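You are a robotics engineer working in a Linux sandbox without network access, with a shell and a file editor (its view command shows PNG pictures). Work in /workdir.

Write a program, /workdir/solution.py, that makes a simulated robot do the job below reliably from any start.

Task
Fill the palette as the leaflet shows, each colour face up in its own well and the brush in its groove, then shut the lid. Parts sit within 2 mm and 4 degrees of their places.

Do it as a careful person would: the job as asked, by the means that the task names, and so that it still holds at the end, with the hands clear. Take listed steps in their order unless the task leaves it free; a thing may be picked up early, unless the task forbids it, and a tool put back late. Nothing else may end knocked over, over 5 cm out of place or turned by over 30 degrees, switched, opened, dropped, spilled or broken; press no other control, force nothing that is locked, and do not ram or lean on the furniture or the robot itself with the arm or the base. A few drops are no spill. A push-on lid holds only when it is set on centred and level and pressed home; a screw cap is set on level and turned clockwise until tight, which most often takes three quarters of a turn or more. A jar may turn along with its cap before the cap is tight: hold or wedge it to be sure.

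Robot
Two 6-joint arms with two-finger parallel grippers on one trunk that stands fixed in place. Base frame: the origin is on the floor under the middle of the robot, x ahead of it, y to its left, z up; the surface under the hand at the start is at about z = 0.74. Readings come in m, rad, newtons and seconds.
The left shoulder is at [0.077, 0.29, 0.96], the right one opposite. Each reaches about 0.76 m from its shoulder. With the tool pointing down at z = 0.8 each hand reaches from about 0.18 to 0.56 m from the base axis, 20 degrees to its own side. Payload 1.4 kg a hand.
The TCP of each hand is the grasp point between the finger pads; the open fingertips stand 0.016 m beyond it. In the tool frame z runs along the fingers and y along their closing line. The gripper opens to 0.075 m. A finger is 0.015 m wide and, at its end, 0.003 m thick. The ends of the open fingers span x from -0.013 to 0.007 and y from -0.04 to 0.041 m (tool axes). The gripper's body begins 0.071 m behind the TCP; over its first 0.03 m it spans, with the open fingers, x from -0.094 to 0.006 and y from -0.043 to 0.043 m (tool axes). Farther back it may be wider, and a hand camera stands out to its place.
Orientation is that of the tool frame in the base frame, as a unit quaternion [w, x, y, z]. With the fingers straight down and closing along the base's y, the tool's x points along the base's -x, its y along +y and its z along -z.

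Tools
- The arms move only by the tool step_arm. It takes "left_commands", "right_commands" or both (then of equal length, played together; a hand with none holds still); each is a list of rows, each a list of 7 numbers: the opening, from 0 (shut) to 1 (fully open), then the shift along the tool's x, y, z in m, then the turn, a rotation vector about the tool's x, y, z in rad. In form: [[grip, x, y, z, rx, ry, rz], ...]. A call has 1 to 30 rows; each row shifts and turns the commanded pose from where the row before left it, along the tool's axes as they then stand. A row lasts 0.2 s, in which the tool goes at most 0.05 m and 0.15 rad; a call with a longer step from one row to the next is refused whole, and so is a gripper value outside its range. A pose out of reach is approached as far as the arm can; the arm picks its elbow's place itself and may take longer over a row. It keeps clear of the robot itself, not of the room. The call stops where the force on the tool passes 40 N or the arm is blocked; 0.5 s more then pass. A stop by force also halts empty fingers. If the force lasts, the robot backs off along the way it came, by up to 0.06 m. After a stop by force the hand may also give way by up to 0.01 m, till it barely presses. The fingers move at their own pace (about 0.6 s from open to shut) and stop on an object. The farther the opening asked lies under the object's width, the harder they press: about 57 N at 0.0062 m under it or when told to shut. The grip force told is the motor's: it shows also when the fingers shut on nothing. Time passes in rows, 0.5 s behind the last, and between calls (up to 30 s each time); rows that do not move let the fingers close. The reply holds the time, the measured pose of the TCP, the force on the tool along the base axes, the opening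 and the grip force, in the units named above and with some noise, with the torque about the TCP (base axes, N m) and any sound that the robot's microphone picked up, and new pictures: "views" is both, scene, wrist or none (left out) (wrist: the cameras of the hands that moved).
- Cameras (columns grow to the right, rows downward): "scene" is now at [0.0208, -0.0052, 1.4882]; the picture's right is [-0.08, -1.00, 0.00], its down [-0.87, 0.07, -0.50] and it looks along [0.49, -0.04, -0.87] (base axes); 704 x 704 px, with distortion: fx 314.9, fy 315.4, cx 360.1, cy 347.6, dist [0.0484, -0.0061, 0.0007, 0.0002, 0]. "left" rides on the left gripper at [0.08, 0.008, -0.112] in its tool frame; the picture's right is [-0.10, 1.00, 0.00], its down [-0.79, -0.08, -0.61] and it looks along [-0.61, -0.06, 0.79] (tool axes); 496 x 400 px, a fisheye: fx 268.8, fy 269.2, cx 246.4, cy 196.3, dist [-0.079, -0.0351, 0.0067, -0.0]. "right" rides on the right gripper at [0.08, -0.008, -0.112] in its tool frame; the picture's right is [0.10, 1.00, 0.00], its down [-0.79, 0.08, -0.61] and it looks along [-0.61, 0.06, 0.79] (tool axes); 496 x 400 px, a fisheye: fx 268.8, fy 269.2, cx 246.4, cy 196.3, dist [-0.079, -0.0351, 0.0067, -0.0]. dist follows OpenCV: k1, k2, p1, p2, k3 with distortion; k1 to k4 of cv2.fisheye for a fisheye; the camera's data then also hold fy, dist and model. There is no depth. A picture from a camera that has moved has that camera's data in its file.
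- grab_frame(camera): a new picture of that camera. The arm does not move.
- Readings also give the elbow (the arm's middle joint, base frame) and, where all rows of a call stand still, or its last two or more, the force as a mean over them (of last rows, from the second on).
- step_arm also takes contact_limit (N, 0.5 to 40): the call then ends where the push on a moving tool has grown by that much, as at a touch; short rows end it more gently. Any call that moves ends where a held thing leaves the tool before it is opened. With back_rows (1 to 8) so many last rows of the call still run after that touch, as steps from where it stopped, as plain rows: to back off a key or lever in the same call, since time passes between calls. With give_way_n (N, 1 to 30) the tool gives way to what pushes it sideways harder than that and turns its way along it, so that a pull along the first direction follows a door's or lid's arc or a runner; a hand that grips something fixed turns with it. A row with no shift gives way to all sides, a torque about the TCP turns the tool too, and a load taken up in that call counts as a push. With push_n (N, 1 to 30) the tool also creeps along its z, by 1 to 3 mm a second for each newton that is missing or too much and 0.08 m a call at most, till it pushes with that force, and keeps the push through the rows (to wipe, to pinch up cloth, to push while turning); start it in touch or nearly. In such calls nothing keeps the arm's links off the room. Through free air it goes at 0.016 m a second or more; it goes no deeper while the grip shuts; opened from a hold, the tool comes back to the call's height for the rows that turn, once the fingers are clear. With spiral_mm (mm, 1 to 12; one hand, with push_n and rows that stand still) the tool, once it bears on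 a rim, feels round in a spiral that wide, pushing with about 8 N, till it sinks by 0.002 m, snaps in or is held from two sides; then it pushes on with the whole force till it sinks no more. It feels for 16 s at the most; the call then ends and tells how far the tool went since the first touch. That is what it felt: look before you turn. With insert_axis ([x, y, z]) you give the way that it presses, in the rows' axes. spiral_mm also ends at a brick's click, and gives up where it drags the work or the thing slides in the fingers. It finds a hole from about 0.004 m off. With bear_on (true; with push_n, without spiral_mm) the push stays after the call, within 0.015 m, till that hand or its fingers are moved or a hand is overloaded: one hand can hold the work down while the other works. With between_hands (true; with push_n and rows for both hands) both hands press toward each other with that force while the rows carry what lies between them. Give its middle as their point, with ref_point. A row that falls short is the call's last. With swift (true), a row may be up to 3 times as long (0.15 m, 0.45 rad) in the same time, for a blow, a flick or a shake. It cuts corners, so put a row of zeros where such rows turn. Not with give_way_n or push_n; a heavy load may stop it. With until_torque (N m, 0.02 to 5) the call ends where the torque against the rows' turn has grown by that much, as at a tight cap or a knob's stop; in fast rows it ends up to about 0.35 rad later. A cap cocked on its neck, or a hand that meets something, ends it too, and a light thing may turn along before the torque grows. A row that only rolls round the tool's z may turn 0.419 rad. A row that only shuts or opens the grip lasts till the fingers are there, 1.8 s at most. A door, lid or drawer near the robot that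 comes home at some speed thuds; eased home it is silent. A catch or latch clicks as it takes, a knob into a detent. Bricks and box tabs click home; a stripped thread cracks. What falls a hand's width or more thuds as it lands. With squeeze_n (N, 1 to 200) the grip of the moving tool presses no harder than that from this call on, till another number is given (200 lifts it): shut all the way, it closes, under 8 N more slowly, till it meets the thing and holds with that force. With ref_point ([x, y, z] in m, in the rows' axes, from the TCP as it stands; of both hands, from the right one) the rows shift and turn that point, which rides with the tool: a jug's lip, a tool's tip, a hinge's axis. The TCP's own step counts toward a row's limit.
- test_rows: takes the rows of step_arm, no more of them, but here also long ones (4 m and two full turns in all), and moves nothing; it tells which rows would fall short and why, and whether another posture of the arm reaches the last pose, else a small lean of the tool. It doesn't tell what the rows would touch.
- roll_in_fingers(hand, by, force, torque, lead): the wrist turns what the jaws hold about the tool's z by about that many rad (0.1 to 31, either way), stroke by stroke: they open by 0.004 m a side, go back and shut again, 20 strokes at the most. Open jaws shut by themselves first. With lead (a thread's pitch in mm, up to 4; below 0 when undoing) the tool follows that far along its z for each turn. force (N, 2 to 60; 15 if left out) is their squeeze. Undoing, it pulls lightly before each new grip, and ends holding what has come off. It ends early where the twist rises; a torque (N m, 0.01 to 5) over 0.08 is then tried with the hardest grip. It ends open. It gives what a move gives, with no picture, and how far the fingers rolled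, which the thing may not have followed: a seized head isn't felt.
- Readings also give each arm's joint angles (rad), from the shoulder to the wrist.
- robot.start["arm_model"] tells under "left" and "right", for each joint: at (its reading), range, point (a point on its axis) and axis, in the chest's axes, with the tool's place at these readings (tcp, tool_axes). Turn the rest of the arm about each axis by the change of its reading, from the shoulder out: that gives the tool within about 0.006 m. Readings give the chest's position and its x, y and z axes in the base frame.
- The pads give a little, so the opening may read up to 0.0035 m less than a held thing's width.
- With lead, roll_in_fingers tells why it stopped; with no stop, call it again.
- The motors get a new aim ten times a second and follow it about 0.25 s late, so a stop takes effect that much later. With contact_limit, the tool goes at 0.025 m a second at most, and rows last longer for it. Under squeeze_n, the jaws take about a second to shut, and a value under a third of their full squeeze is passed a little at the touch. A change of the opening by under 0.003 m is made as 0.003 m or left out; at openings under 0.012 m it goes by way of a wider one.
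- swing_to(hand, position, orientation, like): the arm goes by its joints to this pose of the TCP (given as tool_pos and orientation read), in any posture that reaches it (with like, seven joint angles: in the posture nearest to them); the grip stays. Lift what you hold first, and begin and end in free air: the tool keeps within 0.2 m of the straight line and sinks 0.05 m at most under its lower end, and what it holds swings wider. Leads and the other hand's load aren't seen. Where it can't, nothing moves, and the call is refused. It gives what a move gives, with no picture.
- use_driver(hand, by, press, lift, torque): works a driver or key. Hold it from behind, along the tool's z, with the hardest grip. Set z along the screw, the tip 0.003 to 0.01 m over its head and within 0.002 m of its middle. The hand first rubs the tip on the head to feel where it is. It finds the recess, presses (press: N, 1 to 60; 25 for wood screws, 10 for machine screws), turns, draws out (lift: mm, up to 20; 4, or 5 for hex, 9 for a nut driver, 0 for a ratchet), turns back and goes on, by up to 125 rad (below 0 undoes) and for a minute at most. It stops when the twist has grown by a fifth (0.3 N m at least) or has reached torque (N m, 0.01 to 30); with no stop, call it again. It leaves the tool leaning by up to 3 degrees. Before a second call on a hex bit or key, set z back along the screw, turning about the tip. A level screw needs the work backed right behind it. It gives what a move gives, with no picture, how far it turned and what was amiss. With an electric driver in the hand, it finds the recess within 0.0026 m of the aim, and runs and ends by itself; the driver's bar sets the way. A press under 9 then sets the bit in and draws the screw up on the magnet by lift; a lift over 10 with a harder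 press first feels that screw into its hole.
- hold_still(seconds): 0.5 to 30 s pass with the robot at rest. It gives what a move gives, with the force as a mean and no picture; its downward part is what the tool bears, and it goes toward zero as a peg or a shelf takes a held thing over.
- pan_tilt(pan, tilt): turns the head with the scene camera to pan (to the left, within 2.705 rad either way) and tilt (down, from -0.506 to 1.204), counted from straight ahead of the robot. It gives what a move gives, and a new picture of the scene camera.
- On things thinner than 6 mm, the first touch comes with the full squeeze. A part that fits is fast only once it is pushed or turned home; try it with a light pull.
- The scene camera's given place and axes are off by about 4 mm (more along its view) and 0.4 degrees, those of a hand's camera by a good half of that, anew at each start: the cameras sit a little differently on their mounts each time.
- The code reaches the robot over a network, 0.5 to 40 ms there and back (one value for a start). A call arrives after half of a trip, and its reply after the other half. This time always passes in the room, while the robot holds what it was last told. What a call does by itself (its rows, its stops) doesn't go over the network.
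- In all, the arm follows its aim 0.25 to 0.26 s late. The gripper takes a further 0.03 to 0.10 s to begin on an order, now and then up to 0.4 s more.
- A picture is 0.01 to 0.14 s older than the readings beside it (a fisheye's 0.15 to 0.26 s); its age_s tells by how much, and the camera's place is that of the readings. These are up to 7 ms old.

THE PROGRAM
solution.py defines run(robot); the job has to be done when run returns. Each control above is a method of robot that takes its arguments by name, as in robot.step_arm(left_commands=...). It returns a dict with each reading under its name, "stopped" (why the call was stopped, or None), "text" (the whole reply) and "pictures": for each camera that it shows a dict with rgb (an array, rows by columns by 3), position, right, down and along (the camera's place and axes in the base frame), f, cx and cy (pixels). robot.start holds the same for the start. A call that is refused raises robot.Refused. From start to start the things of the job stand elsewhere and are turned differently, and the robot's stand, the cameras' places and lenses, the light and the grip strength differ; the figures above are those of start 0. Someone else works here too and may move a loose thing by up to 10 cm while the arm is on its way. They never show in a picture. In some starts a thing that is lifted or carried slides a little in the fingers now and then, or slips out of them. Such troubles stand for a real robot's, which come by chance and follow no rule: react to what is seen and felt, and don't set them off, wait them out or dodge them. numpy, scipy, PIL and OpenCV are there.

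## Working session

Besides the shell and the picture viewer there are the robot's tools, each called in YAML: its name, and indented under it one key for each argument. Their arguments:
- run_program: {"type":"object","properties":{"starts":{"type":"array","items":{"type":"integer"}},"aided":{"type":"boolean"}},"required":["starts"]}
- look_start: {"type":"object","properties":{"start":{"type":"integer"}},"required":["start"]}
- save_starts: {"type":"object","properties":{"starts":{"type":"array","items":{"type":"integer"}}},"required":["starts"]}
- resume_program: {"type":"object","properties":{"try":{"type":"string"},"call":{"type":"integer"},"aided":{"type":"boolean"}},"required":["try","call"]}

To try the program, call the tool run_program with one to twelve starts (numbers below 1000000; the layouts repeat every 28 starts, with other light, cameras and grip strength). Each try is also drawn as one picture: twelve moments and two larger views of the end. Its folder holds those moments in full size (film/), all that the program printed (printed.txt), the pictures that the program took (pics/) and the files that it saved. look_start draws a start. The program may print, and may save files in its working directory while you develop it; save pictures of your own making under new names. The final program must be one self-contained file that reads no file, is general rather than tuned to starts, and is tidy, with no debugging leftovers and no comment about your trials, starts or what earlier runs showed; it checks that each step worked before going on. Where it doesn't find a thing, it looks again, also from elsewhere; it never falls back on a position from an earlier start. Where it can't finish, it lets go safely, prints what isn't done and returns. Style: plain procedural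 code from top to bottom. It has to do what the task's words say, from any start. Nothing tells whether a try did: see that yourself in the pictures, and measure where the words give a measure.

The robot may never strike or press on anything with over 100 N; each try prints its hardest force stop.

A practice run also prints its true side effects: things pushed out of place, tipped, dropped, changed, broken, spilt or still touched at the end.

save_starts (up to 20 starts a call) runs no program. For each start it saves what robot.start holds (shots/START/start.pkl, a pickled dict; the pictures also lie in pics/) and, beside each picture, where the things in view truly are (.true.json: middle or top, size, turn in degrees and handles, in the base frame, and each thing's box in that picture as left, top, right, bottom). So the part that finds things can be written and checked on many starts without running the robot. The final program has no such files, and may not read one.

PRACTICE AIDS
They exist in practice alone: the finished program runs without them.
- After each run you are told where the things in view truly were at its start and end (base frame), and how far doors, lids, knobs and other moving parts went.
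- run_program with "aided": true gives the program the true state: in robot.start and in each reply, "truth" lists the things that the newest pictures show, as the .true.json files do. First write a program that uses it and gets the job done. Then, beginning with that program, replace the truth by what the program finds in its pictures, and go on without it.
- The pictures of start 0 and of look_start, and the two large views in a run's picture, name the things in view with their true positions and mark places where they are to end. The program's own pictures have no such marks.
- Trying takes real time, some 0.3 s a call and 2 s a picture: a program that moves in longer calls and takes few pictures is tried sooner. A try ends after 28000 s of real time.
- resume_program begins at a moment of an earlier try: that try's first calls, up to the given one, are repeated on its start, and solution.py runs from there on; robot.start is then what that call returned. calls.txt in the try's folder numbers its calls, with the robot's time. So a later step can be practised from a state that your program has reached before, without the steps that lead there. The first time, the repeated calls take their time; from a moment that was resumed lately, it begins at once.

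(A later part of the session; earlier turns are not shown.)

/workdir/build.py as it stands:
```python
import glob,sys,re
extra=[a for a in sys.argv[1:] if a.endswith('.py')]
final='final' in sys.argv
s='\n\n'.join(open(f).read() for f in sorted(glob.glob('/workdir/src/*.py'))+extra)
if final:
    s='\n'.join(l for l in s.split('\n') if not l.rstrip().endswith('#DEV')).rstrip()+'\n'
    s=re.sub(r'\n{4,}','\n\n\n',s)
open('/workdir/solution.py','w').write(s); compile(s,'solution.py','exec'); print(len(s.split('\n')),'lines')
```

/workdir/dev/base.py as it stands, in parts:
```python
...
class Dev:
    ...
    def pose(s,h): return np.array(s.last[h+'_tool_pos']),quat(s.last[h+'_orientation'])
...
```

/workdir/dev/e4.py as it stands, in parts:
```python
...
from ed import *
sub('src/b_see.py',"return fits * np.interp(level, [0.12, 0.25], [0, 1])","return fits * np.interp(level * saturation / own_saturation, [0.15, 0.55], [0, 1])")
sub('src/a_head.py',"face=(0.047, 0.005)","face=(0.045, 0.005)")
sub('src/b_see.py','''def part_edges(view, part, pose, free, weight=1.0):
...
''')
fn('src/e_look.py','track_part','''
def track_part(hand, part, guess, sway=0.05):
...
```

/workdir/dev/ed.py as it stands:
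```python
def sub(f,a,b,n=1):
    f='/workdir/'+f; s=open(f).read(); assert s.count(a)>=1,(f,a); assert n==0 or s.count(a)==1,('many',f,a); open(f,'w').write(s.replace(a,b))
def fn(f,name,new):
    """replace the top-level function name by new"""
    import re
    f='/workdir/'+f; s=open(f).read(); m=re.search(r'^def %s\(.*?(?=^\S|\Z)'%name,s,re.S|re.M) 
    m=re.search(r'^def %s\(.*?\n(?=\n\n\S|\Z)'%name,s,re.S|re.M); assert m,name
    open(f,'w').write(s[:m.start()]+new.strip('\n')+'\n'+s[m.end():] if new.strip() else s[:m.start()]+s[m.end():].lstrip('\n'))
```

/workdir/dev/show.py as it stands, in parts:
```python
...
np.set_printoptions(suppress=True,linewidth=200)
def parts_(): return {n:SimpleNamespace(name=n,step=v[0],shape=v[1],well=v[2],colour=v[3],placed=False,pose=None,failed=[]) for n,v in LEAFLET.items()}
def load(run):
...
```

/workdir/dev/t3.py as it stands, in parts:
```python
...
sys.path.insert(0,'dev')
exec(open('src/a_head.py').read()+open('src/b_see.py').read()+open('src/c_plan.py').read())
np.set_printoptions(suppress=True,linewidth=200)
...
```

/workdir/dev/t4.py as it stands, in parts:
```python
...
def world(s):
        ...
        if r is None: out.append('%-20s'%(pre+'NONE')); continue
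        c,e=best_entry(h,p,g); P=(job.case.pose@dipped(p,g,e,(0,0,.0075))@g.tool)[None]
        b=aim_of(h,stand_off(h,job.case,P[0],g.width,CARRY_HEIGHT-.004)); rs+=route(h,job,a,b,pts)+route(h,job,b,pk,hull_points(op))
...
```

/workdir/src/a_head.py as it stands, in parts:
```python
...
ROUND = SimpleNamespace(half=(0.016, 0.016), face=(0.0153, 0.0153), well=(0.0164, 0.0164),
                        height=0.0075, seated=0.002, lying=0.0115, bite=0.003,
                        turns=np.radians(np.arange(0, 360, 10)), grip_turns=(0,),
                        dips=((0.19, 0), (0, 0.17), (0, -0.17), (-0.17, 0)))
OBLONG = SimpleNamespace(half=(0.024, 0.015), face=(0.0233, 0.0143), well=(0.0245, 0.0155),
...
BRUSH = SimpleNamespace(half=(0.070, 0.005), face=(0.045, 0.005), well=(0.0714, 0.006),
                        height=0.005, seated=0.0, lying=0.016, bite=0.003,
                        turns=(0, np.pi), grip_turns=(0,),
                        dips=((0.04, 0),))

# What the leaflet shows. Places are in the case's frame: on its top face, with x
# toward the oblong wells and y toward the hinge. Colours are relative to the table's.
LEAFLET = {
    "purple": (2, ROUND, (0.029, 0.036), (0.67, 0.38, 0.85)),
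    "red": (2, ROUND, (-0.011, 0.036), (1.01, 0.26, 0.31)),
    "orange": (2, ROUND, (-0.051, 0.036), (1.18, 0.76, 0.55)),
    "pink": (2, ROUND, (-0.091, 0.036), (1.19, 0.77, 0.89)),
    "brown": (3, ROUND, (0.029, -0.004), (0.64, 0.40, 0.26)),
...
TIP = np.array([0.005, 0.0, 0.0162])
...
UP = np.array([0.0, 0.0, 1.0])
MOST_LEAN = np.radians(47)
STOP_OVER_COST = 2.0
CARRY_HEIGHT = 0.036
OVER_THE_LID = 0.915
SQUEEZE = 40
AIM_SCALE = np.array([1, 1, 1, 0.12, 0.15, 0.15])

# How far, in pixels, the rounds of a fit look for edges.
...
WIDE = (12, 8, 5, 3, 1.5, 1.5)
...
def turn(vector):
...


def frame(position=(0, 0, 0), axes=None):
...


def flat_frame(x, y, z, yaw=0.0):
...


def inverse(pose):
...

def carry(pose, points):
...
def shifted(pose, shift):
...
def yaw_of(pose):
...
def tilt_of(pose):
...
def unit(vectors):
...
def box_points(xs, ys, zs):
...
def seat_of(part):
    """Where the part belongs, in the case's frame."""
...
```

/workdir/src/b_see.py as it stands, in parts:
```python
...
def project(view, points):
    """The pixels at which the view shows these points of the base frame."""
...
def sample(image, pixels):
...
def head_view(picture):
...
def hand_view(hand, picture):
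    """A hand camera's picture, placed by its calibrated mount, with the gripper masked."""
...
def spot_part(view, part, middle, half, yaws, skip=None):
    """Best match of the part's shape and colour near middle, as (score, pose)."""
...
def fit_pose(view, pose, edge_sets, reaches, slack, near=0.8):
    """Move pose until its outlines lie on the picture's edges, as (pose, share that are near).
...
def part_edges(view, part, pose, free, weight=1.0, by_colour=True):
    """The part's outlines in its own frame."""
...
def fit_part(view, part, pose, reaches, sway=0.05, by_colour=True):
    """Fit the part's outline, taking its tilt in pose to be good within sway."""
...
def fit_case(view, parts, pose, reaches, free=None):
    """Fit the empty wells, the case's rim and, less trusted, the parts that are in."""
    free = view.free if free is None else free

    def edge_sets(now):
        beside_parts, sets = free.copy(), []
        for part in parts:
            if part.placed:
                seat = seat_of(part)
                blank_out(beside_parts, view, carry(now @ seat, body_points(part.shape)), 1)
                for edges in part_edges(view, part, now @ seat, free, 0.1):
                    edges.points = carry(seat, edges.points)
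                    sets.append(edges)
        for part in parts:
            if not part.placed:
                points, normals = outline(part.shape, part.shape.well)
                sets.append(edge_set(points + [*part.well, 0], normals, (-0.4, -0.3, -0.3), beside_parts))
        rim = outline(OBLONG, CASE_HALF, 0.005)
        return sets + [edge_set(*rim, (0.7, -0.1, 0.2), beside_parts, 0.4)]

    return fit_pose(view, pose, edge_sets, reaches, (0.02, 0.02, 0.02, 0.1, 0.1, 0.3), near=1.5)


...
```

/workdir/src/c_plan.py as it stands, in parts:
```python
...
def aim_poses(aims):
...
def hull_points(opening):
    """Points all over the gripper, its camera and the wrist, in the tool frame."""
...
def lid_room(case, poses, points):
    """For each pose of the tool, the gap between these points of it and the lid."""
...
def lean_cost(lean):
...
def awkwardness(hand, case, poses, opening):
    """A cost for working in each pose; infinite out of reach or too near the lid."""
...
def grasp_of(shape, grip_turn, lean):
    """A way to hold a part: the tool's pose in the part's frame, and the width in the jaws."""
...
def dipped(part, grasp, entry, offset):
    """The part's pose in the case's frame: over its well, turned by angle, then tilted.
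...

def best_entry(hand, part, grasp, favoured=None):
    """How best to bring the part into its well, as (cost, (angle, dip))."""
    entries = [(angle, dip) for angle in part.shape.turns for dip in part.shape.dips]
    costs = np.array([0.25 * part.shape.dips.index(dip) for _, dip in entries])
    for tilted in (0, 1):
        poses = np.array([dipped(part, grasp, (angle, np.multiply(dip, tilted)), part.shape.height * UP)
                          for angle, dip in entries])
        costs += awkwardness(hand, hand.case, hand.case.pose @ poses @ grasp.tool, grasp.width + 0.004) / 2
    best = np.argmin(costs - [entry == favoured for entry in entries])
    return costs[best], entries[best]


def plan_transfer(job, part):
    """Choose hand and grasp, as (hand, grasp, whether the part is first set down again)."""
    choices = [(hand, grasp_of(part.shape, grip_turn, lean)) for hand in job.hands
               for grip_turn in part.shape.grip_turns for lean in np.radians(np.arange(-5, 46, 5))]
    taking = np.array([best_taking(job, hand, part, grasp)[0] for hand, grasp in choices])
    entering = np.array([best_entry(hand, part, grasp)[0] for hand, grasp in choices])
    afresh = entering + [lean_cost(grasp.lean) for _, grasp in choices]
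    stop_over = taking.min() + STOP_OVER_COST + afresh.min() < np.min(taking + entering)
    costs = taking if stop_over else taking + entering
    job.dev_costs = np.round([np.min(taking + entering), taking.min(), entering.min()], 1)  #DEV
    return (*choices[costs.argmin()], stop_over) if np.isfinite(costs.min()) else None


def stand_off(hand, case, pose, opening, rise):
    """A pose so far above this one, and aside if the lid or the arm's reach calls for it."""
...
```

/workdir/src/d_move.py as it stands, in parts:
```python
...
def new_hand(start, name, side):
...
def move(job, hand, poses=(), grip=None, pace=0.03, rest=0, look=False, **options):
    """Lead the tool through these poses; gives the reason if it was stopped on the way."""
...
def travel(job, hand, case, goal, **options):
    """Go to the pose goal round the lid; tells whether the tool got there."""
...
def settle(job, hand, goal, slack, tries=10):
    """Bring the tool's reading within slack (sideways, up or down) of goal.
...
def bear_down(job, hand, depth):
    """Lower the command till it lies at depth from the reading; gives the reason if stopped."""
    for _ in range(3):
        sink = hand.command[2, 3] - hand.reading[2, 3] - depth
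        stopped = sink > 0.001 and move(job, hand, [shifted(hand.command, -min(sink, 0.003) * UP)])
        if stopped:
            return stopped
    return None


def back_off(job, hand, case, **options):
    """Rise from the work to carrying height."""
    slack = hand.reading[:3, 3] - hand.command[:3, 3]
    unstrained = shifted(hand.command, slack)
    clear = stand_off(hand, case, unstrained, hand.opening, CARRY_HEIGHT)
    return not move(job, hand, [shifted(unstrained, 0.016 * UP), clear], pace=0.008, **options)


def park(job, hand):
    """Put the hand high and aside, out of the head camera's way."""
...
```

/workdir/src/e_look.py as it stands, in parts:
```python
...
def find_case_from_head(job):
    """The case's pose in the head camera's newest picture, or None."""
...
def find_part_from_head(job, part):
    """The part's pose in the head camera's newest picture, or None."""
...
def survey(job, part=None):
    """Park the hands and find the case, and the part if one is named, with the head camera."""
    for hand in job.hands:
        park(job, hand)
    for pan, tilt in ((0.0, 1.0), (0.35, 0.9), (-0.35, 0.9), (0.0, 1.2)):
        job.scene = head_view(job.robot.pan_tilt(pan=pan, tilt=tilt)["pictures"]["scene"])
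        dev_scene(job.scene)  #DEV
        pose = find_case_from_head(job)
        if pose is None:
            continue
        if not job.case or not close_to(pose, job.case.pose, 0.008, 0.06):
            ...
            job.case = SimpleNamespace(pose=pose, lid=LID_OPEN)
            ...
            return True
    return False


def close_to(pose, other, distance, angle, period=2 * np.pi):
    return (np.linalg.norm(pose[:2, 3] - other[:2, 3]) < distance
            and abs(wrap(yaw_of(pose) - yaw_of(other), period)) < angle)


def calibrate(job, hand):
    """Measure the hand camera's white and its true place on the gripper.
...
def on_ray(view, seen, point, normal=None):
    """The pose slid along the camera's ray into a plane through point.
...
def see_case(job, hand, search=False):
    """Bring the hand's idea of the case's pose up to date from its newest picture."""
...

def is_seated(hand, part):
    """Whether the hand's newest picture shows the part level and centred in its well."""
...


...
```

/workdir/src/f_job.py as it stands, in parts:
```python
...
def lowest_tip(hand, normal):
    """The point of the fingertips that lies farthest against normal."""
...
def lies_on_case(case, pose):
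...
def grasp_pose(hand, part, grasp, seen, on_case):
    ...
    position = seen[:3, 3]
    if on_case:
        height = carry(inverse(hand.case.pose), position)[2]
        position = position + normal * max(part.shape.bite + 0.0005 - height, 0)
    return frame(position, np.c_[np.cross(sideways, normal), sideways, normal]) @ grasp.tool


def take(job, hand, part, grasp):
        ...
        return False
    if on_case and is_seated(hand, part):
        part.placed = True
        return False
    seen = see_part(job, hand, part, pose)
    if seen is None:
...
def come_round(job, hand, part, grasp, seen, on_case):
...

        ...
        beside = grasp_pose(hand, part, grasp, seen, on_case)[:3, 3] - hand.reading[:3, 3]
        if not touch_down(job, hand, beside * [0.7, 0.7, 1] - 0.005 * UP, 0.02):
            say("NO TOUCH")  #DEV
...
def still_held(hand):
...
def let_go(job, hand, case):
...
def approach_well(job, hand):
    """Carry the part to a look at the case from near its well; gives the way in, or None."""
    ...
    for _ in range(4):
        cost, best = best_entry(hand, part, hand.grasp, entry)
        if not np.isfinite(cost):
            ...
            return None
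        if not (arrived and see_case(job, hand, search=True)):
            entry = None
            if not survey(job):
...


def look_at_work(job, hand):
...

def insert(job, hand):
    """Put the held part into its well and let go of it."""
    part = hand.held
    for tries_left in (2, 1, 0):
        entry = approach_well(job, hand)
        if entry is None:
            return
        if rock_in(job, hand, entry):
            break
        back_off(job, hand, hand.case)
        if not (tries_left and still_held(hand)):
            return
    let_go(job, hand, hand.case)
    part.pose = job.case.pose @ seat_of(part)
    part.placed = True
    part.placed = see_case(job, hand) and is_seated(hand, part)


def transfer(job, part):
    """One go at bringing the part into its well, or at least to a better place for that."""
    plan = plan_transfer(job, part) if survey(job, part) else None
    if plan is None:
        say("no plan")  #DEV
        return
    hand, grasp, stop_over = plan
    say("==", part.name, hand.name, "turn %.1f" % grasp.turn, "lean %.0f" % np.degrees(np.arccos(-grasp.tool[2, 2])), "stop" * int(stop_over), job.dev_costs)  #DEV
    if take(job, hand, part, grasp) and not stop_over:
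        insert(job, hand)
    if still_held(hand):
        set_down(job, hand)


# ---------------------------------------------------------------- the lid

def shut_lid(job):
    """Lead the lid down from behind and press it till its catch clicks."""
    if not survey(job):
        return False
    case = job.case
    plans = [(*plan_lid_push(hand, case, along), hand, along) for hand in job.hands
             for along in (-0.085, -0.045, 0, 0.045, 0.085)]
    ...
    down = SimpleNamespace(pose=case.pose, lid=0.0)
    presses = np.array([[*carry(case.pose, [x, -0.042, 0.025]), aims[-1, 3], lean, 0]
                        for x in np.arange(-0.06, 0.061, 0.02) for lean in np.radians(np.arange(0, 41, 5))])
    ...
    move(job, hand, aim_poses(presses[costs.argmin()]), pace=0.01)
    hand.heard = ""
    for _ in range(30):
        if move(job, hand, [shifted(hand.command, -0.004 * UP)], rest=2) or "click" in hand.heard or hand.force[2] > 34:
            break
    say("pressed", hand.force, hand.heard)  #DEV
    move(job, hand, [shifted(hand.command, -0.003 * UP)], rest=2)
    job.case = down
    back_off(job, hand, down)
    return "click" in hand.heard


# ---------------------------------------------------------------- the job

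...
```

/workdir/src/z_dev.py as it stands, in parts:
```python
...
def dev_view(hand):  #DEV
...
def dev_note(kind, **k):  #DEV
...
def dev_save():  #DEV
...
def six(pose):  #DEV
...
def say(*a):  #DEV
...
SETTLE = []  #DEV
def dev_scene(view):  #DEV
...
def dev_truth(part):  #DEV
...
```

View /workdir/view/a.png

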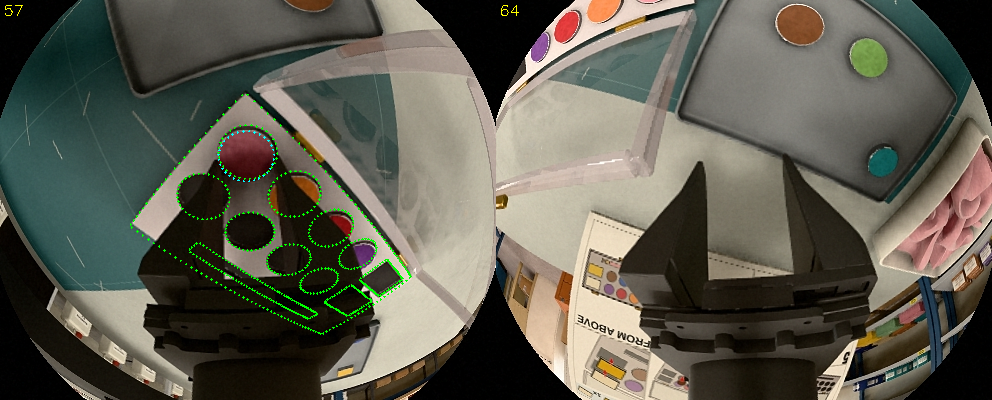

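```bash
cd /workdir && cat > dev/e5.py <<'E'
import sys; sys.path.insert(0,'dev')
from ed import *
sub('src/a_head.py',"dips=((0.19, 0), (0, 0.17), (0, -0.17), (-0.17, 0))","dips=((0.22, 0), (0, 0.19), (0, -0.19), (-0.21, 0))")
sub('src/a_head.py',"dips=((0.04, 0),)","dips=((0.09, 0),)")
sub('src/a_head.py',"STOP_OVER_COST = 2.0\n","STOP_OVER_COST = 2.0\nHARD_ENTRY_COST = 14.0\nCASE_PULL = np.array([-0.036, 0.0, 0.0])\n")
sub('src/b_see.py','''                for edges in part_edges(view, part, now @ seat, free, 0.1):
''','''                for edges in [] if part.shape is BRUSH else part_edges(view, part, now @ seat, free, 0.1):
''')
sub('src/b_see.py','less trusted, the parts that are in','less trusted, the pans that are in')
# planning
sub('src/c_plan.py',"def best_entry(hand, part, grasp, favoured=None):","def best_entry(hand, case, part, grasp, favoured=None):")
sub('src/c_plan.py',"awkwardness(hand, hand.case, hand.case.pose @ poses @ grasp.tool, grasp.width + 0.004) / 2","awkwardness(hand, case, case.pose @ poses @ grasp.tool, grasp.width + 0.004) / 2")
sub('src/c_plan.py',"best_entry(hand, part, grasp)[0] for hand","best_entry(hand, hand.case, part, grasp)[0] for hand")
sub('src/c_plan.py',"def plan_transfer(job, part):",'''def hardest_entry(job, case):
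    """The cost of the empty well that is the hardest to fill with the case in this place."""
    return max(min(best_entry(hand, case, part, grasp_of(part.shape, grip_turn, lean))[0] + lean_cost(lean)
                   for hand in job.hands for grip_turn in part.shape.grip_turns
                   for lean in np.radians([0, 15, 30, 45]))
               for part in job.parts if not part.placed)


def plan_case_pull(job, hand):
    """Where to hook the shut fingers into an empty well, as (cost, pose in the case's frame)."""
    wells = carry(job.case.pose, [(*part.well, 0) for part in job.parts if not part.placed])
    aims = np.array([[*well, yaw, lean, 0] for well in wells for yaw in np.radians(np.arange(-60, 61, 20))
                     for lean in np.radians([0, 10, 20, 30])])
    poses = aim_poses(aims)
    costs = awkwardness(hand, job.case, poses, 0) + ((aims[:, 1] - job.case.pose[1, 3]) / 0.02) ** 2
    return costs.min(), inverse(job.case.pose) @ poses[costs.argmin()]


def plan_front_view(hand, part):
    """The tool's pose from which its camera sees the brush aslant, from the case's front."""
    seat = hand.case.pose @ seat_of(part)
    aims = np.array([[*carry(seat, place), yaw_of(seat) + yaw, lean, 0]
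                     for place in box_points(np.arange(-0.09, 0.1, 0.03), np.arange(-0.13, 0, 0.03), [0.04])
                     for yaw in np.radians(np.arange(0, 181, 15)) for lean in np.radians([0, 12, 24, 36])])
    poses = aim_poses(aims)
    eyes = carry(inverse(seat), (poses @ hand.mount)[:, :3, 3])
    costs = awkwardness(hand, hand.case, poses, hand.opening) + (np.linalg.norm(eyes, axis=1) / 0.1) ** 2
    costs += ((np.arctan2(-eyes[:, 1], eyes[:, 2]) - 0.87) / 0.1) ** 2
    wanted = carry(seat, box_points(np.linspace(-0.05, 0.05, 5), [-0.012, 0.008, 0.04], [0]))
    on_tool = (wanted - poses[:, None, :3, 3]) @ poses[:, :3, :3]
    pixels = project(hand.view, carry(hand.view.tool, on_tool.reshape(-1, 3)))
    costs += 30 * (1 - sample(hand.view.free, pixels.reshape(len(poses), -1, 2)).mean(1))
    hand.dev_view = costs.min(), eyes[costs.argmin()]  #DEV
    return poses[costs.argmin()]


def plan_transfer(job, part):''')
# moving
fn('src/d_move.py','touch_down','''
def touch_down(job, hand, shift, deepest, stalls=1):
    """Shift the tool, then lower it in small steps; tells whether something stopped it lightly."""
    if move(job, hand, [shifted(hand.command, shift)], pace=0.004):
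        return False
    stalled = 0
    for _ in range(int(deepest / 0.003)):
        height = carry(hand.reading, TIP)[2]
        if move(job, hand, [shifted(hand.command, -0.003 * UP)], pace=0.002):
            return False
        pressing = strain_of(hand)[2] < -0.005
        stalled = stalled + 1 if pressing and height - carry(hand.reading, TIP)[2] < 0.0007 else 0
        if stalled == stalls:
            return True
    return False
''')
fn('src/d_move.py','relax','''
def strain_of(hand):
    """How far the command lies from where the soft arm has got to."""
    return hand.command[:3, 3] - hand.reading[:3, 3]


def relax(job, hand, share=0.5):
    """Take some strain out of the joints, so that they do not jump at the next touch."""
    move(job, hand, [shifted(hand.command, -share * strain_of(hand))])
''')
sub('src/d_move.py',"sink = hand.command[2, 3] - hand.reading[2, 3] - depth","sink = strain_of(hand)[2] - depth")
sub('src/d_move.py',"    slack = hand.reading[:3, 3] - hand.command[:3, 3]\n    unstrained = shifted(hand.command, slack)\n","    unstrained = shifted(hand.command, -strain_of(hand))\n")
# looking
fn('src/e_look.py','is_seated','''
def pan_is_seated(hand, part):
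    """Whether the hand's newest picture shows the pan level and centred in its well."""
    seat = hand.case.pose @ seat_of(part)
    seen, share = max((fit_part(hand.view, part, seat, (6, 4, 2, 1.5, 1.5), 0.2),
                       fit_part(hand.view, part, seat, (2, 1.5, 1.5), 0.2)), key=lambda fit: fit[1])
    dev_note("part", pose=seen, name=part.name, share=share)  #DEV
    free = inverse(seat) @ seen
    pinned = inverse(seat) @ on_ray(hand.view, seen, seat[:3, 3], seat[:3, 2])
    say("seated?", part.name, "%.2f" % share, six(free), "pinned", (pinned[:2, 3] * 1000).round(2), dev_truth(part))  #DEV
    return share > 0.7 and tilt_of(free) < 0.075 and np.hypot(*pinned[:2, 3]) < 0.0018 and free[2, 3] < 0.004


def brush_is_seated(job, hand, part):
    """Look at the groove from the front, where an end that rests on the rim stands out."""
    if not travel(job, hand, hand.case, plan_front_view(hand, part), look=True):
        return False
    if not see_case(job, hand, search=True):
        return False
    view, seat = hand.view, hand.case.pose @ seat_of(part)

    def back_and_ends(pose):
        back, _, *ends = part_edges(view, part, pose, view.free)
        return [back, *ends]

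    seen, share = fit_pose(view, seat, back_and_ends, WIDE, (0.02, 0.02, 1e-5, 1e-4, 1e-4, 0.3))
    dev_note("part", pose=seen, name=part.name, share=share)  #DEV
    handle = np.outer([-1, 1], [part.shape.face[0], 0, 0])
    off = carry(inverse(seat) @ seen, handle) - handle
    say("seated? brush %.2f" % share, (off[:, :2] * 1000).round(1).tolist(), "eye", (carry(inverse(seat), view.camera[:3, 3]) * 1000).round(), "%.2f" % hand.dev_share, dev_truth(part))  #DEV
    return share > 0.7 and abs(off[:, :2]).max() < 0.003


def check_seat(job, hand, part):
    """Look whether the part, which the hand has just left or come to, sits in its well."""
    part.placed = True
    if part.shape is BRUSH:
        part.placed = brush_is_seated(job, hand, part)
    else:
        part.placed = see_case(job, hand) and pan_is_seated(hand, part)
    return part.placed
''')
# the job
sub('src/f_job.py','''    if on_case and is_seated(hand, part):
        part.placed = True
        return False
''','''    if on_case and check_seat(job, hand, part):
        return False
    if on_case and part.shape is BRUSH and not (
            travel(job, hand, job.case, above, look=True) and see_case(job, hand, search=True)):
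        return False
''')
sub('src/f_job.py','''    if on_case:
        height = carry(inverse(hand.case.pose), position)[2]
        position = position + normal * max(part.shape.bite + 0.0005 - height, 0)
''','''    if on_case:
        too_low = part.shape.bite + 0.0005 - carry(inverse(hand.case.pose), position)[2]
        position = position + normal * (too_low if part.shape is BRUSH else max(too_low, 0))
''')
sub('src/f_job.py',"best_entry(hand, part, hand.grasp, entry)","best_entry(hand, hand.case, part, hand.grasp, entry)")
sub('src/f_job.py','''        if not (arrived and see_case(job, hand, search=True)):
''','''        if not (arrived and see_case(job, hand, search=True) and close_to(hand.case.pose, job.case.pose, 0.04, 0.2)):
''')
fn('src/f_job.py','rock_in','''
def rim_over_well(hand, angle):
    """Where the held part would be with its underside level with its well's rim, facing as the hand does."""
    return hand.case.pose @ flat_frame(*hand.held.well, hand.held.shape.height, angle + hand.grasp.turn)


def off_rim(hand, angle):
    held = hand.reading @ inverse(hand.grasp.tool) @ flat_frame(0, 0, 0, hand.grasp.turn)
    return inverse(rim_over_well(hand, angle)) @ held


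def dev_line(hand, angle):  #DEV
    return "(%.1f %.1f %.1f|%.0f %.0f %.0f)" % (*off_rim(hand, angle)[:3, 3] * 1000, *rim_over_well(hand, angle)[:3, :3].T @ strain_of(hand) * 1000)  #DEV
def dev_off(hand, angle):  #DEV
    tip = carry(inverse(hand.case.pose), lowest_tip(hand, hand.case.pose[:3, 2]))[2]  #DEV
    return six(off_rim(hand, angle)) + " tip %.1f range %.1f share %.2f room %.0f F %.1f" % (tip * 1000, hand.dev_range, hand.dev_share, 1000 * lid_room(hand.case, hand.reading[None], hull_points(hand.opening))[0], hand.force[2])  #DEV
def dip_in(job, hand, entry, way):
    """Lower the held part, tilted and short of its well's middle, till its low edge is in the well."""
    part, (angle, dip) = hand.held, entry
    brush = part.shape is BRUSH
    aside = way[:2] * (-0.003 if part.shape is ROUND else -0.0038)

    def goal(height):
        return hand.case.pose @ dipped(part, hand.grasp, entry, (*aside, part.shape.height + height)) @ hand.grasp.tool

    low_edge = 0.007 if brush else 0.0035
    for gap, slack in [(0.009, (0.002, 0.002))] + [(0.0025, (0.0009, 0.0015))] * 3:
        if settle(job, hand, goal(low_edge + gap), slack) or not look_at_work(job, hand):
            return False
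        miss = carry(goal(low_edge + gap), TIP) - carry(hand.reading, TIP)
        if gap < 0.005 and np.hypot(*miss[:2]) < 0.0013:
            break
    say("hover", dip, dev_off(hand, angle), SETTLE[-3:])  #DEV
    if settle(job, hand, goal(low_edge - 0.0027), (0.0011, 0.0007), tries=6):
        return False
    if not brush:
        return True
    # The height of the brush's end is not seen well enough, so it is felt on the groove's floor.
    if not touch_down(job, hand, np.zeros(3), 0.027, stalls=2):
        return False
    say("floor", dev_line(hand, angle), hand.force)  #DEV
    just_clear = shifted(hand.reading, 0.0015 * UP)
    relax(job, hand, 0.7)
    return not settle(job, hand, just_clear, (0.002, 0.0008))


def draw_to_wall(job, hand, angle, way, height):
    """Draw the held part along way till its well's wall holds it back.

    The joints stick and jump, so it goes in small steps, and only while it is low enough.
    """
    axes, across = rim_over_well(hand, angle)[:3, :3], np.cross(UP, way)
    unloaded = np.minimum(strain_of(hand) @ axes, [1, 1, -0.001])
    hand.dev_seq = [dev_line(hand, angle)]  #DEV
    for _ in range(14):
        off = off_rim(hand, angle)[:3, 3]
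        pull = strain_of(hand) @ axes - unloaded
        if off @ way > 0.0045 or (off + pull) @ way > 0.0095:
            break
        rise = max(0.8 * (height - off[2]), -0.003 - pull[2])
        sideways = np.clip(pull @ across - 0.6 * off @ across, -0.003, 0.003) - pull @ across
        step = 0.0022 * (rise > -0.001) * way + sideways * across + rise * UP
        if move(job, hand, [shifted(hand.command, axes @ step)]):
            return False
        hand.dev_seq.append(dev_line(hand, angle))  #DEV
    return True


def level_in(job, hand, angle, pressing):
    """Press the held pan lightly and level it; tells whether the camera then shows it in its well."""
    if bear_down(job, hand, pressing):
        return False
    hand.dev_seq.append("P" + dev_line(hand, angle))  #DEV
    pivot = frame((hand.command @ inverse(hand.grasp.tool))[:3, 3], rim_over_well(hand, angle)[:3, :3])
    levelling = -1.1 * Rotation.from_matrix(off_rim(hand, angle)[:3, :3]).as_rotvec() * [1, 1, 0]
    poses = [pivot @ frame(-0.003 * share * UP, turn(share * levelling)) @ inverse(pivot) @ hand.command
             for share in np.linspace(0.2, 1, 5)]
    if move(job, hand, poses) or bear_down(job, hand, pressing):
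        return False
    say("     ", " ".join(hand.dev_seq), "L" + dev_line(hand, angle))  #DEV
    if not look_at_work(job, hand):
        return False
    say("down", dev_off(hand, angle), dev_truth(hand.held))  #DEV
    off = off_rim(hand, angle)
    tips = carry(inverse(hand.case.pose), lowest_tip(hand, hand.case.pose[:3, 2]))[2]
    return tilt_of(off) < 0.1 and np.hypot(*off[:2, 3]) < 0.003 and off[2, 3] < min(-0.0008, 0.0005 - tips)


def rock_in(job, hand, entry):
    """Bring the held part into its well; tells whether it may be let go there.

    It comes down tilted and a little off centre, so that its low edge dips into the well.
    It is drawn against the well's wall, which centres it, and there a pan is levelled.
    """
    angle, dip = entry
    way = unit(-np.sign([*dip, 0.0]))
    if not dip_in(job, hand, entry, way):
        return False
    if hand.held.shape is BRUSH:
        drawn = draw_to_wall(job, hand, angle, way, off_rim(hand, angle)[2, 3])
        say("     ", " ".join(hand.dev_seq), dev_truth(hand.held))  #DEV
        return drawn
    pressing = min(strain_of(hand)[2], -0.001) - 0.004
    return draw_to_wall(job, hand, angle, way, 0.0) and level_in(job, hand, angle, pressing)
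''')
fn('src/f_job.py','insert','''
def insert(job, hand):
    """Put the held part into its well and let go of it."""
    part = hand.held
    for _ in range(3):
        entry = approach_well(job, hand)
        too_deep = part.shape is not BRUSH and carry(hand.grasp.tool, TIP)[2] < -0.0057
        say("TOO DEEP") if too_deep else None  #DEV
        if entry is None or too_deep:
            return
        if rock_in(job, hand, entry):
            let_go(job, hand, hand.case)
            part.pose = job.case.pose @ seat_of(part)
            check_seat(job, hand, part)
            return
        back_off(job, hand, hand.case)
        if not still_held(hand):
            return


def pull_case_nearer(job):
    """Hook a fingertip into an empty well and draw the case a little toward the robot."""
    cost, hook, hand = min(((*plan_case_pull(job, hand), hand) for hand in job.hands), key=lambda plan: plan[0])
    say("PULL", hand.name, cost, six(hook))  #DEV
    above = stand_off(hand, job.case, job.case.pose @ hook, 0, 0.045)
    if not (travel(job, hand, job.case, above, grip=0, look=True) and see_case(job, hand, search=True)):
        return
    start = shifted(hand.case.pose @ hook, -0.003 * UP)
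    if not any(settle(job, hand, shifted(start, rise * UP), (0.003, 0.001)) for rise in (0.012, 0)):
        job.pulled = True
        stroke = CASE_PULL + (ROUND.well[0] - 0.004) * unit(CASE_PULL)
        for share in (0.2, 0.4, 0.6, 0.8, 1.0, 0.85):
            if settle(job, hand, shifted(start, share * stroke), (0.003, 0.0015), tries=4):
                break
    job.case = SimpleNamespace(pose=shifted(job.case.pose, job.pulled * CASE_PULL), lid=job.case.lid)
    back_off(job, hand, job.case)


def bring_within_reach(job):
    """Pull the case nearer, once at most, if a well is hard to reach and that helps."""
    if job.pulled or job.judged is job.case:
        return
    job.judged = job.case
    nearer = SimpleNamespace(pose=shifted(job.case.pose, CASE_PULL), lid=job.case.lid)
    cost = hardest_entry(job, job.case)
    if cost > HARD_ENTRY_COST and hardest_entry(job, nearer) < 0.8 * cost:
        pull_case_nearer(job)
''')
sub('src/f_job.py','''    plan = plan_transfer(job, part) if survey(job, part) else None
''','''    bring_within_reach(job)
    plan = plan_transfer(job, part) if survey(job, part) else None
''')
sub('src/f_job.py','''        return False
    move(job, hand, aim_poses([behind, *aims[:-2]]), pace=0.008)
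''','''        return False
    job.scene = head_view(job.robot.grab_frame(camera="scene")["pictures"]["scene"])
    dev_scene(job.scene)  #DEV
    now = find_case_from_head(job)
    if now is not None and not close_to(now, case.pose, 0.015, 0.1):
        return False
    hand.heard = ""
    move(job, hand, aim_poses([behind, *aims[:-2]]), pace=0.008)
''')
sub('src/f_job.py','''    hand.heard = ""
    for _ in range(30):
        if move(job, hand, [shifted(hand.command, -0.004 * UP)], rest=2) or "click" in hand.heard or hand.force[2] > 34:
''','''    for _ in range(30):
        if move(job, hand, [shifted(hand.command, -0.004 * UP)], rest=2) or "click" in hand.heard:
''')
sub('src/f_job.py',"[x, -0.042, 0.025]","[x, -0.045, 0.025]")
sub('src/f_job.py','''    move(job, hand, [shifted(hand.command, -0.003 * UP)], rest=2)
    job.case = down
    back_off(job, hand, down)
    return "click" in hand.heard
''','''    back_off(job, hand, down)
    if "click" in hand.heard:
        job.case = down
    return job.case is down
''')
fn('src/f_job.py','run','''
def unmark_strays(job):
    """Take a part as not placed after all if the head camera shows it elsewhere and not in its well."""
    for part in job.parts:
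        seat = job.case.pose @ seat_of(part)
        if spot_part(job.scene, part, seat[:3, 3], (0.004, 0.004), [yaw_of(seat)])[0] < 0.2:
            say("NOT IN WELL?", part.name)  #DEV
            part.pose = None
            part.placed = find_part_from_head(job, part) is None


def fill(job):
    """Bring the parts into their wells in the leaflet's order; tells whether all are in."""
    for part in job.parts:
        for _ in range(MOST_TRIES):
            if not part.placed:
                transfer(job, part)
                dev_save()  #DEV
        if not part.placed:
            return False
    return True


def run(robot):
    parts = [SimpleNamespace(name=name, shape=shape, well=well, colour=colour, pose=None, placed=False, failed=[])
             for name, (shape, well, colour) in LEAFLET.items()]
    hands = [new_hand(robot.start, "left", 1), new_hand(robot.start, "right", -1)]
    job = SimpleNamespace(robot=robot, hands=hands, parts=parts, scene=None,
                          case=None, case_score=0, judged=None, pulled=False)
    if not survey(job):
        print("Nothing is done: the palette was not found.")
        return
    for hand in hands:
        calibrate(job, hand)
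    filled = fill(job)
    if filled and survey(job):
        unmark_strays(job)
        filled = fill(job)
    shut = filled and any(shut_lid(job) for _ in range(3))
    for hand in hands:
        park(job, hand)
    survey(job)  #DEV
    dev_save()  #DEV
    if not shut:
        print("Not done:", ", ".join([part.name for part in parts if not part.placed] + ["shutting the lid"]))
''')
import re
s=open('src/a_head.py').read()
s=re.sub(r'": \([2-5], ','": (',s).replace("# What the leaflet shows. Places are","# What the leaflet shows, in its order. Places are").replace("SQUEEZE = 40\n","SQUEEZE = 40\nMOST_TRIES = 9\n")
s=s.replace("""in the case's frame: on its top face, with x
# toward the oblong wells and y toward the hinge. Colours are relative to the table's.""","""in the case's frame: on its top face,
# with x toward the oblong wells and y toward the hinge. Colours are relative to the table's.""")
open('src/a_head.py','w').write(s)
sub('dev/show.py',"step=v[0],shape=v[1],well=v[2],colour=v[3]","shape=v[0],well=v[1],colour=v[2]")
sub('dev/t4.py',"best_entry(h,p,g)","best_entry(h,h.case,p,g)")
E
python dev/e5.py && python build.py && cat > dev/t16.py <<'E'
import sys; sys.path.insert(0,'dev')
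from t4 import *
for s in range(28):
    job=world(s); d=pickle.load(open(f'shots/{s}/start.pkl','rb')); t0=time.time(); c=hardest_entry(job,job.case); out=[]
    if c>HARD_ENTRY_COST:
        out+=['PULL',[(round(plan_case_pull(job,h)[0],1),six(plan_case_pull(job,h)[1])[:16]) for h in job.hands]]
        job.case.pose=shifted(job.case.pose,CASE_PULL); out.append('%.1f'%hardest_entry(job,job.case))
    for h in job.hands:
        h.opening=.015; h.view=hand_view(h,d['pictures'][h.name]); p=plan_front_view(h,job.parts[-1]); out.append('%.1f %s'%(h.dev_view[0],(h.dev_view[1]*1000).round()))
    sc=min(best_entry(h,h.case,job.parts[-1],grasp_of(BRUSH,0,l))[0] for h in job.hands for l in (0,.2,.4))
    print(s,'%.1f brush %.1f'%(c,sc),*out,'t %.1f'%(time.time()-t0))
E
python dev/t16.py
```

```text
1631 lines
0 5.0 brush 0.0 5.0 [ -38. -130.  128.] 4.7 [ -20. -131.  126.] t 1.1
1 4.5 brush 0.0 4.7 [  -7. -139.  128.] 4.6 [   8. -141.  126.] t 1.0
2 8.1 brush 0.3 8.3 [-152. -100.  101.] 4.7 [   8. -140.  126.] t 1.0
3 4.8 brush 0.3 10.3 [-193.  -98.  100.] 5.1 [ -53. -130.  126.] t 1.0
4 5.3 brush 0.1 4.9 [ -37. -148.  128.] 4.6 [   8. -141.  126.] t 1.0
5 4.6 brush 0.0 4.7 [  -6. -148.  128.] 4.6 [   6. -141.  127.] t 1.0
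6 4.6 brush 0.0 4.7 [  -7. -140.  128.] 4.6 [   7. -141.  126.] t 1.0
7 4.5 brush 0.0 4.6 [  -6. -141.  127.] 4.6 [   6. -140.  127.] t 1.0
8 7.9 brush 0.3 6.3 [ -72. -100.  101.] 4.7 [   8. -141.  126.] t 1.0
9 9.1 brush 0.3 4.7 [  -8. -148.  128.] 4.7 [   8. -131.  126.] t 1.0
10 8.0 brush 0.3 8.6 [-164.  -98.  100.] 4.7 [   6. -139.  127.] t 1.0
11 18.6 brush 0.3 PULL [(np.float64(0.7), '[-11.84 -4.01 16'), (np.float64(2.1), '[-11.59 -7.72 16')] 8.6 4.9 [  -8. -130.  128.] 4.6 [ -20. -131.  126.] t 2.0
12 16.4 brush 0.0 PULL [(np.float64(0.6), '[-11.84 -4.04 16'), (np.float64(0.6), '[-11.84 -4.04 16')] 5.9 6.5 [ -92. -101.  100.] 4.7 [   7. -139.  127.] t 2.0
13 inf brush 2.5 PULL [(np.float64(1.8), '[86.76 -3.74 16.'), (np.float64(0.8), '[83.84 -3.94 16.')] 19.7 4.8 [  23. -140.  128.] 10.0 [ 192. -101.   99.] t 2.0
14 4.7 brush 0.0 4.7 [  -7. -147.  128.] 4.6 [   7. -141.  126.] t 1.1
15 4.8 brush 0.0 4.7 [  -8. -141.  127.] 4.7 [   6. -139.  127.] t 1.0
16 4.8 brush 0.0 6.8 [ -93. -101.  100.] 4.7 [   7. -139.  127.] t 1.0
17 6.9 brush 0.3 4.8 [  23. -139.  128.] 6.8 [104. -97.  99.] t 1.0
18 6.2 brush 0.3 4.7 [  -7. -147.  128.] 4.6 [   7. -141.  126.] t 1.1
19 5.0 brush 0.0 4.7 [  -8. -148.  128.] 5.0 [  37. -129.  126.] t 1.0
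20 4.4 brush 0.0 4.7 [  -7. -141.  127.] 4.6 [   6. -139.  127.] t 1.0
21 8.8 brush 1.1 6.0 [ -67. -130.  128.] 4.7 [   7. -141.  126.] t 1.1
22 10.1 brush 0.3 7.8 [-152. -101.  100.] 4.7 [   8. -140.  126.] t 1.1
23 4.7 brush 0.0 4.7 [  -8. -131.  127.] 4.7 [   7. -147.  127.] t 1.1
24 5.4 brush 0.3 5.6 [ -39. -124.  127.] 4.7 [   8. -140.  127.] t 1.0
25 4.7 brush 0.2 5.0 [ -36. -148.  127.] 4.7 [   5. -147.  127.] t 1.0
26 8.0 brush 0.3 4.8 [ -36. -147.  127.] 4.6 [   6. -140.  127.] t 1.0
27 4.8 brush 0.0 4.9 [ -36. -140.  127.] 4.7 [   6. -141.  126.] t 1.0
```

```bash
cd /workdir && cat > dev/e6.py <<'E'
import sys; sys.path.insert(0,'dev')
from ed import *
sub('src/c_plan.py','''    """The tool's pose from which its camera sees the brush aslant, from the case's front."""''','''    """Where the tool's camera sees the brush aslant from the case's front, as (cost, pose)."""''')
sub('src/c_plan.py','''    hand.dev_view = costs.min(), eyes[costs.argmin()]  #DEV
    return poses[costs.argmin()]''','''    return costs.min(), poses[costs.argmin()]''')
sub('src/e_look.py','''def brush_is_seated(job, hand, part):
    """Look at the groove from the front, where an end that rests on the rim stands out."""
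    if not travel(job, hand, hand.case, plan_front_view(hand, part), look=True):
        return False
    if not see_case(job, hand, search=True):
        return False
''','''def brush_is_seated(job, part):
    """Look at the groove from the front, where an end that rests on the rim stands out."""
    _, pose, hand = min(((*plan_front_view(hand, part), hand) for hand in job.hands), key=lambda plan: plan[0])
    park(job, *(other for other in job.hands if other is not hand))
    if not (travel(job, hand, hand.case, pose, look=True) and see_case(job, hand, search=True)):
        return False
''')
sub('src/e_look.py',"brush_is_seated(job, hand, part)","brush_is_seated(job, part)")
sub('src/f_job.py','''    if on_case and check_seat(job, hand, part):
        return False
    if on_case and part.shape is BRUSH and not (
            travel(job, hand, job.case, above, look=True) and see_case(job, hand, search=True)):
        return False
''','''    if on_case and shape is not BRUSH and check_seat(job, hand, part):
        return False
''')
sub('src/f_job.py','''    plan = plan_transfer(job, part) if survey(job, part) else None
''','''    found = survey(job, part)
    if found and part.shape is BRUSH and lies_on_case(job.case, part.pose):
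        found = not check_seat(job, None, part) and survey(job, part)
    plan = plan_transfer(job, part) if found else None
''')
E
python dev/e6.py && python build.py
```

```text
1630 lines
```

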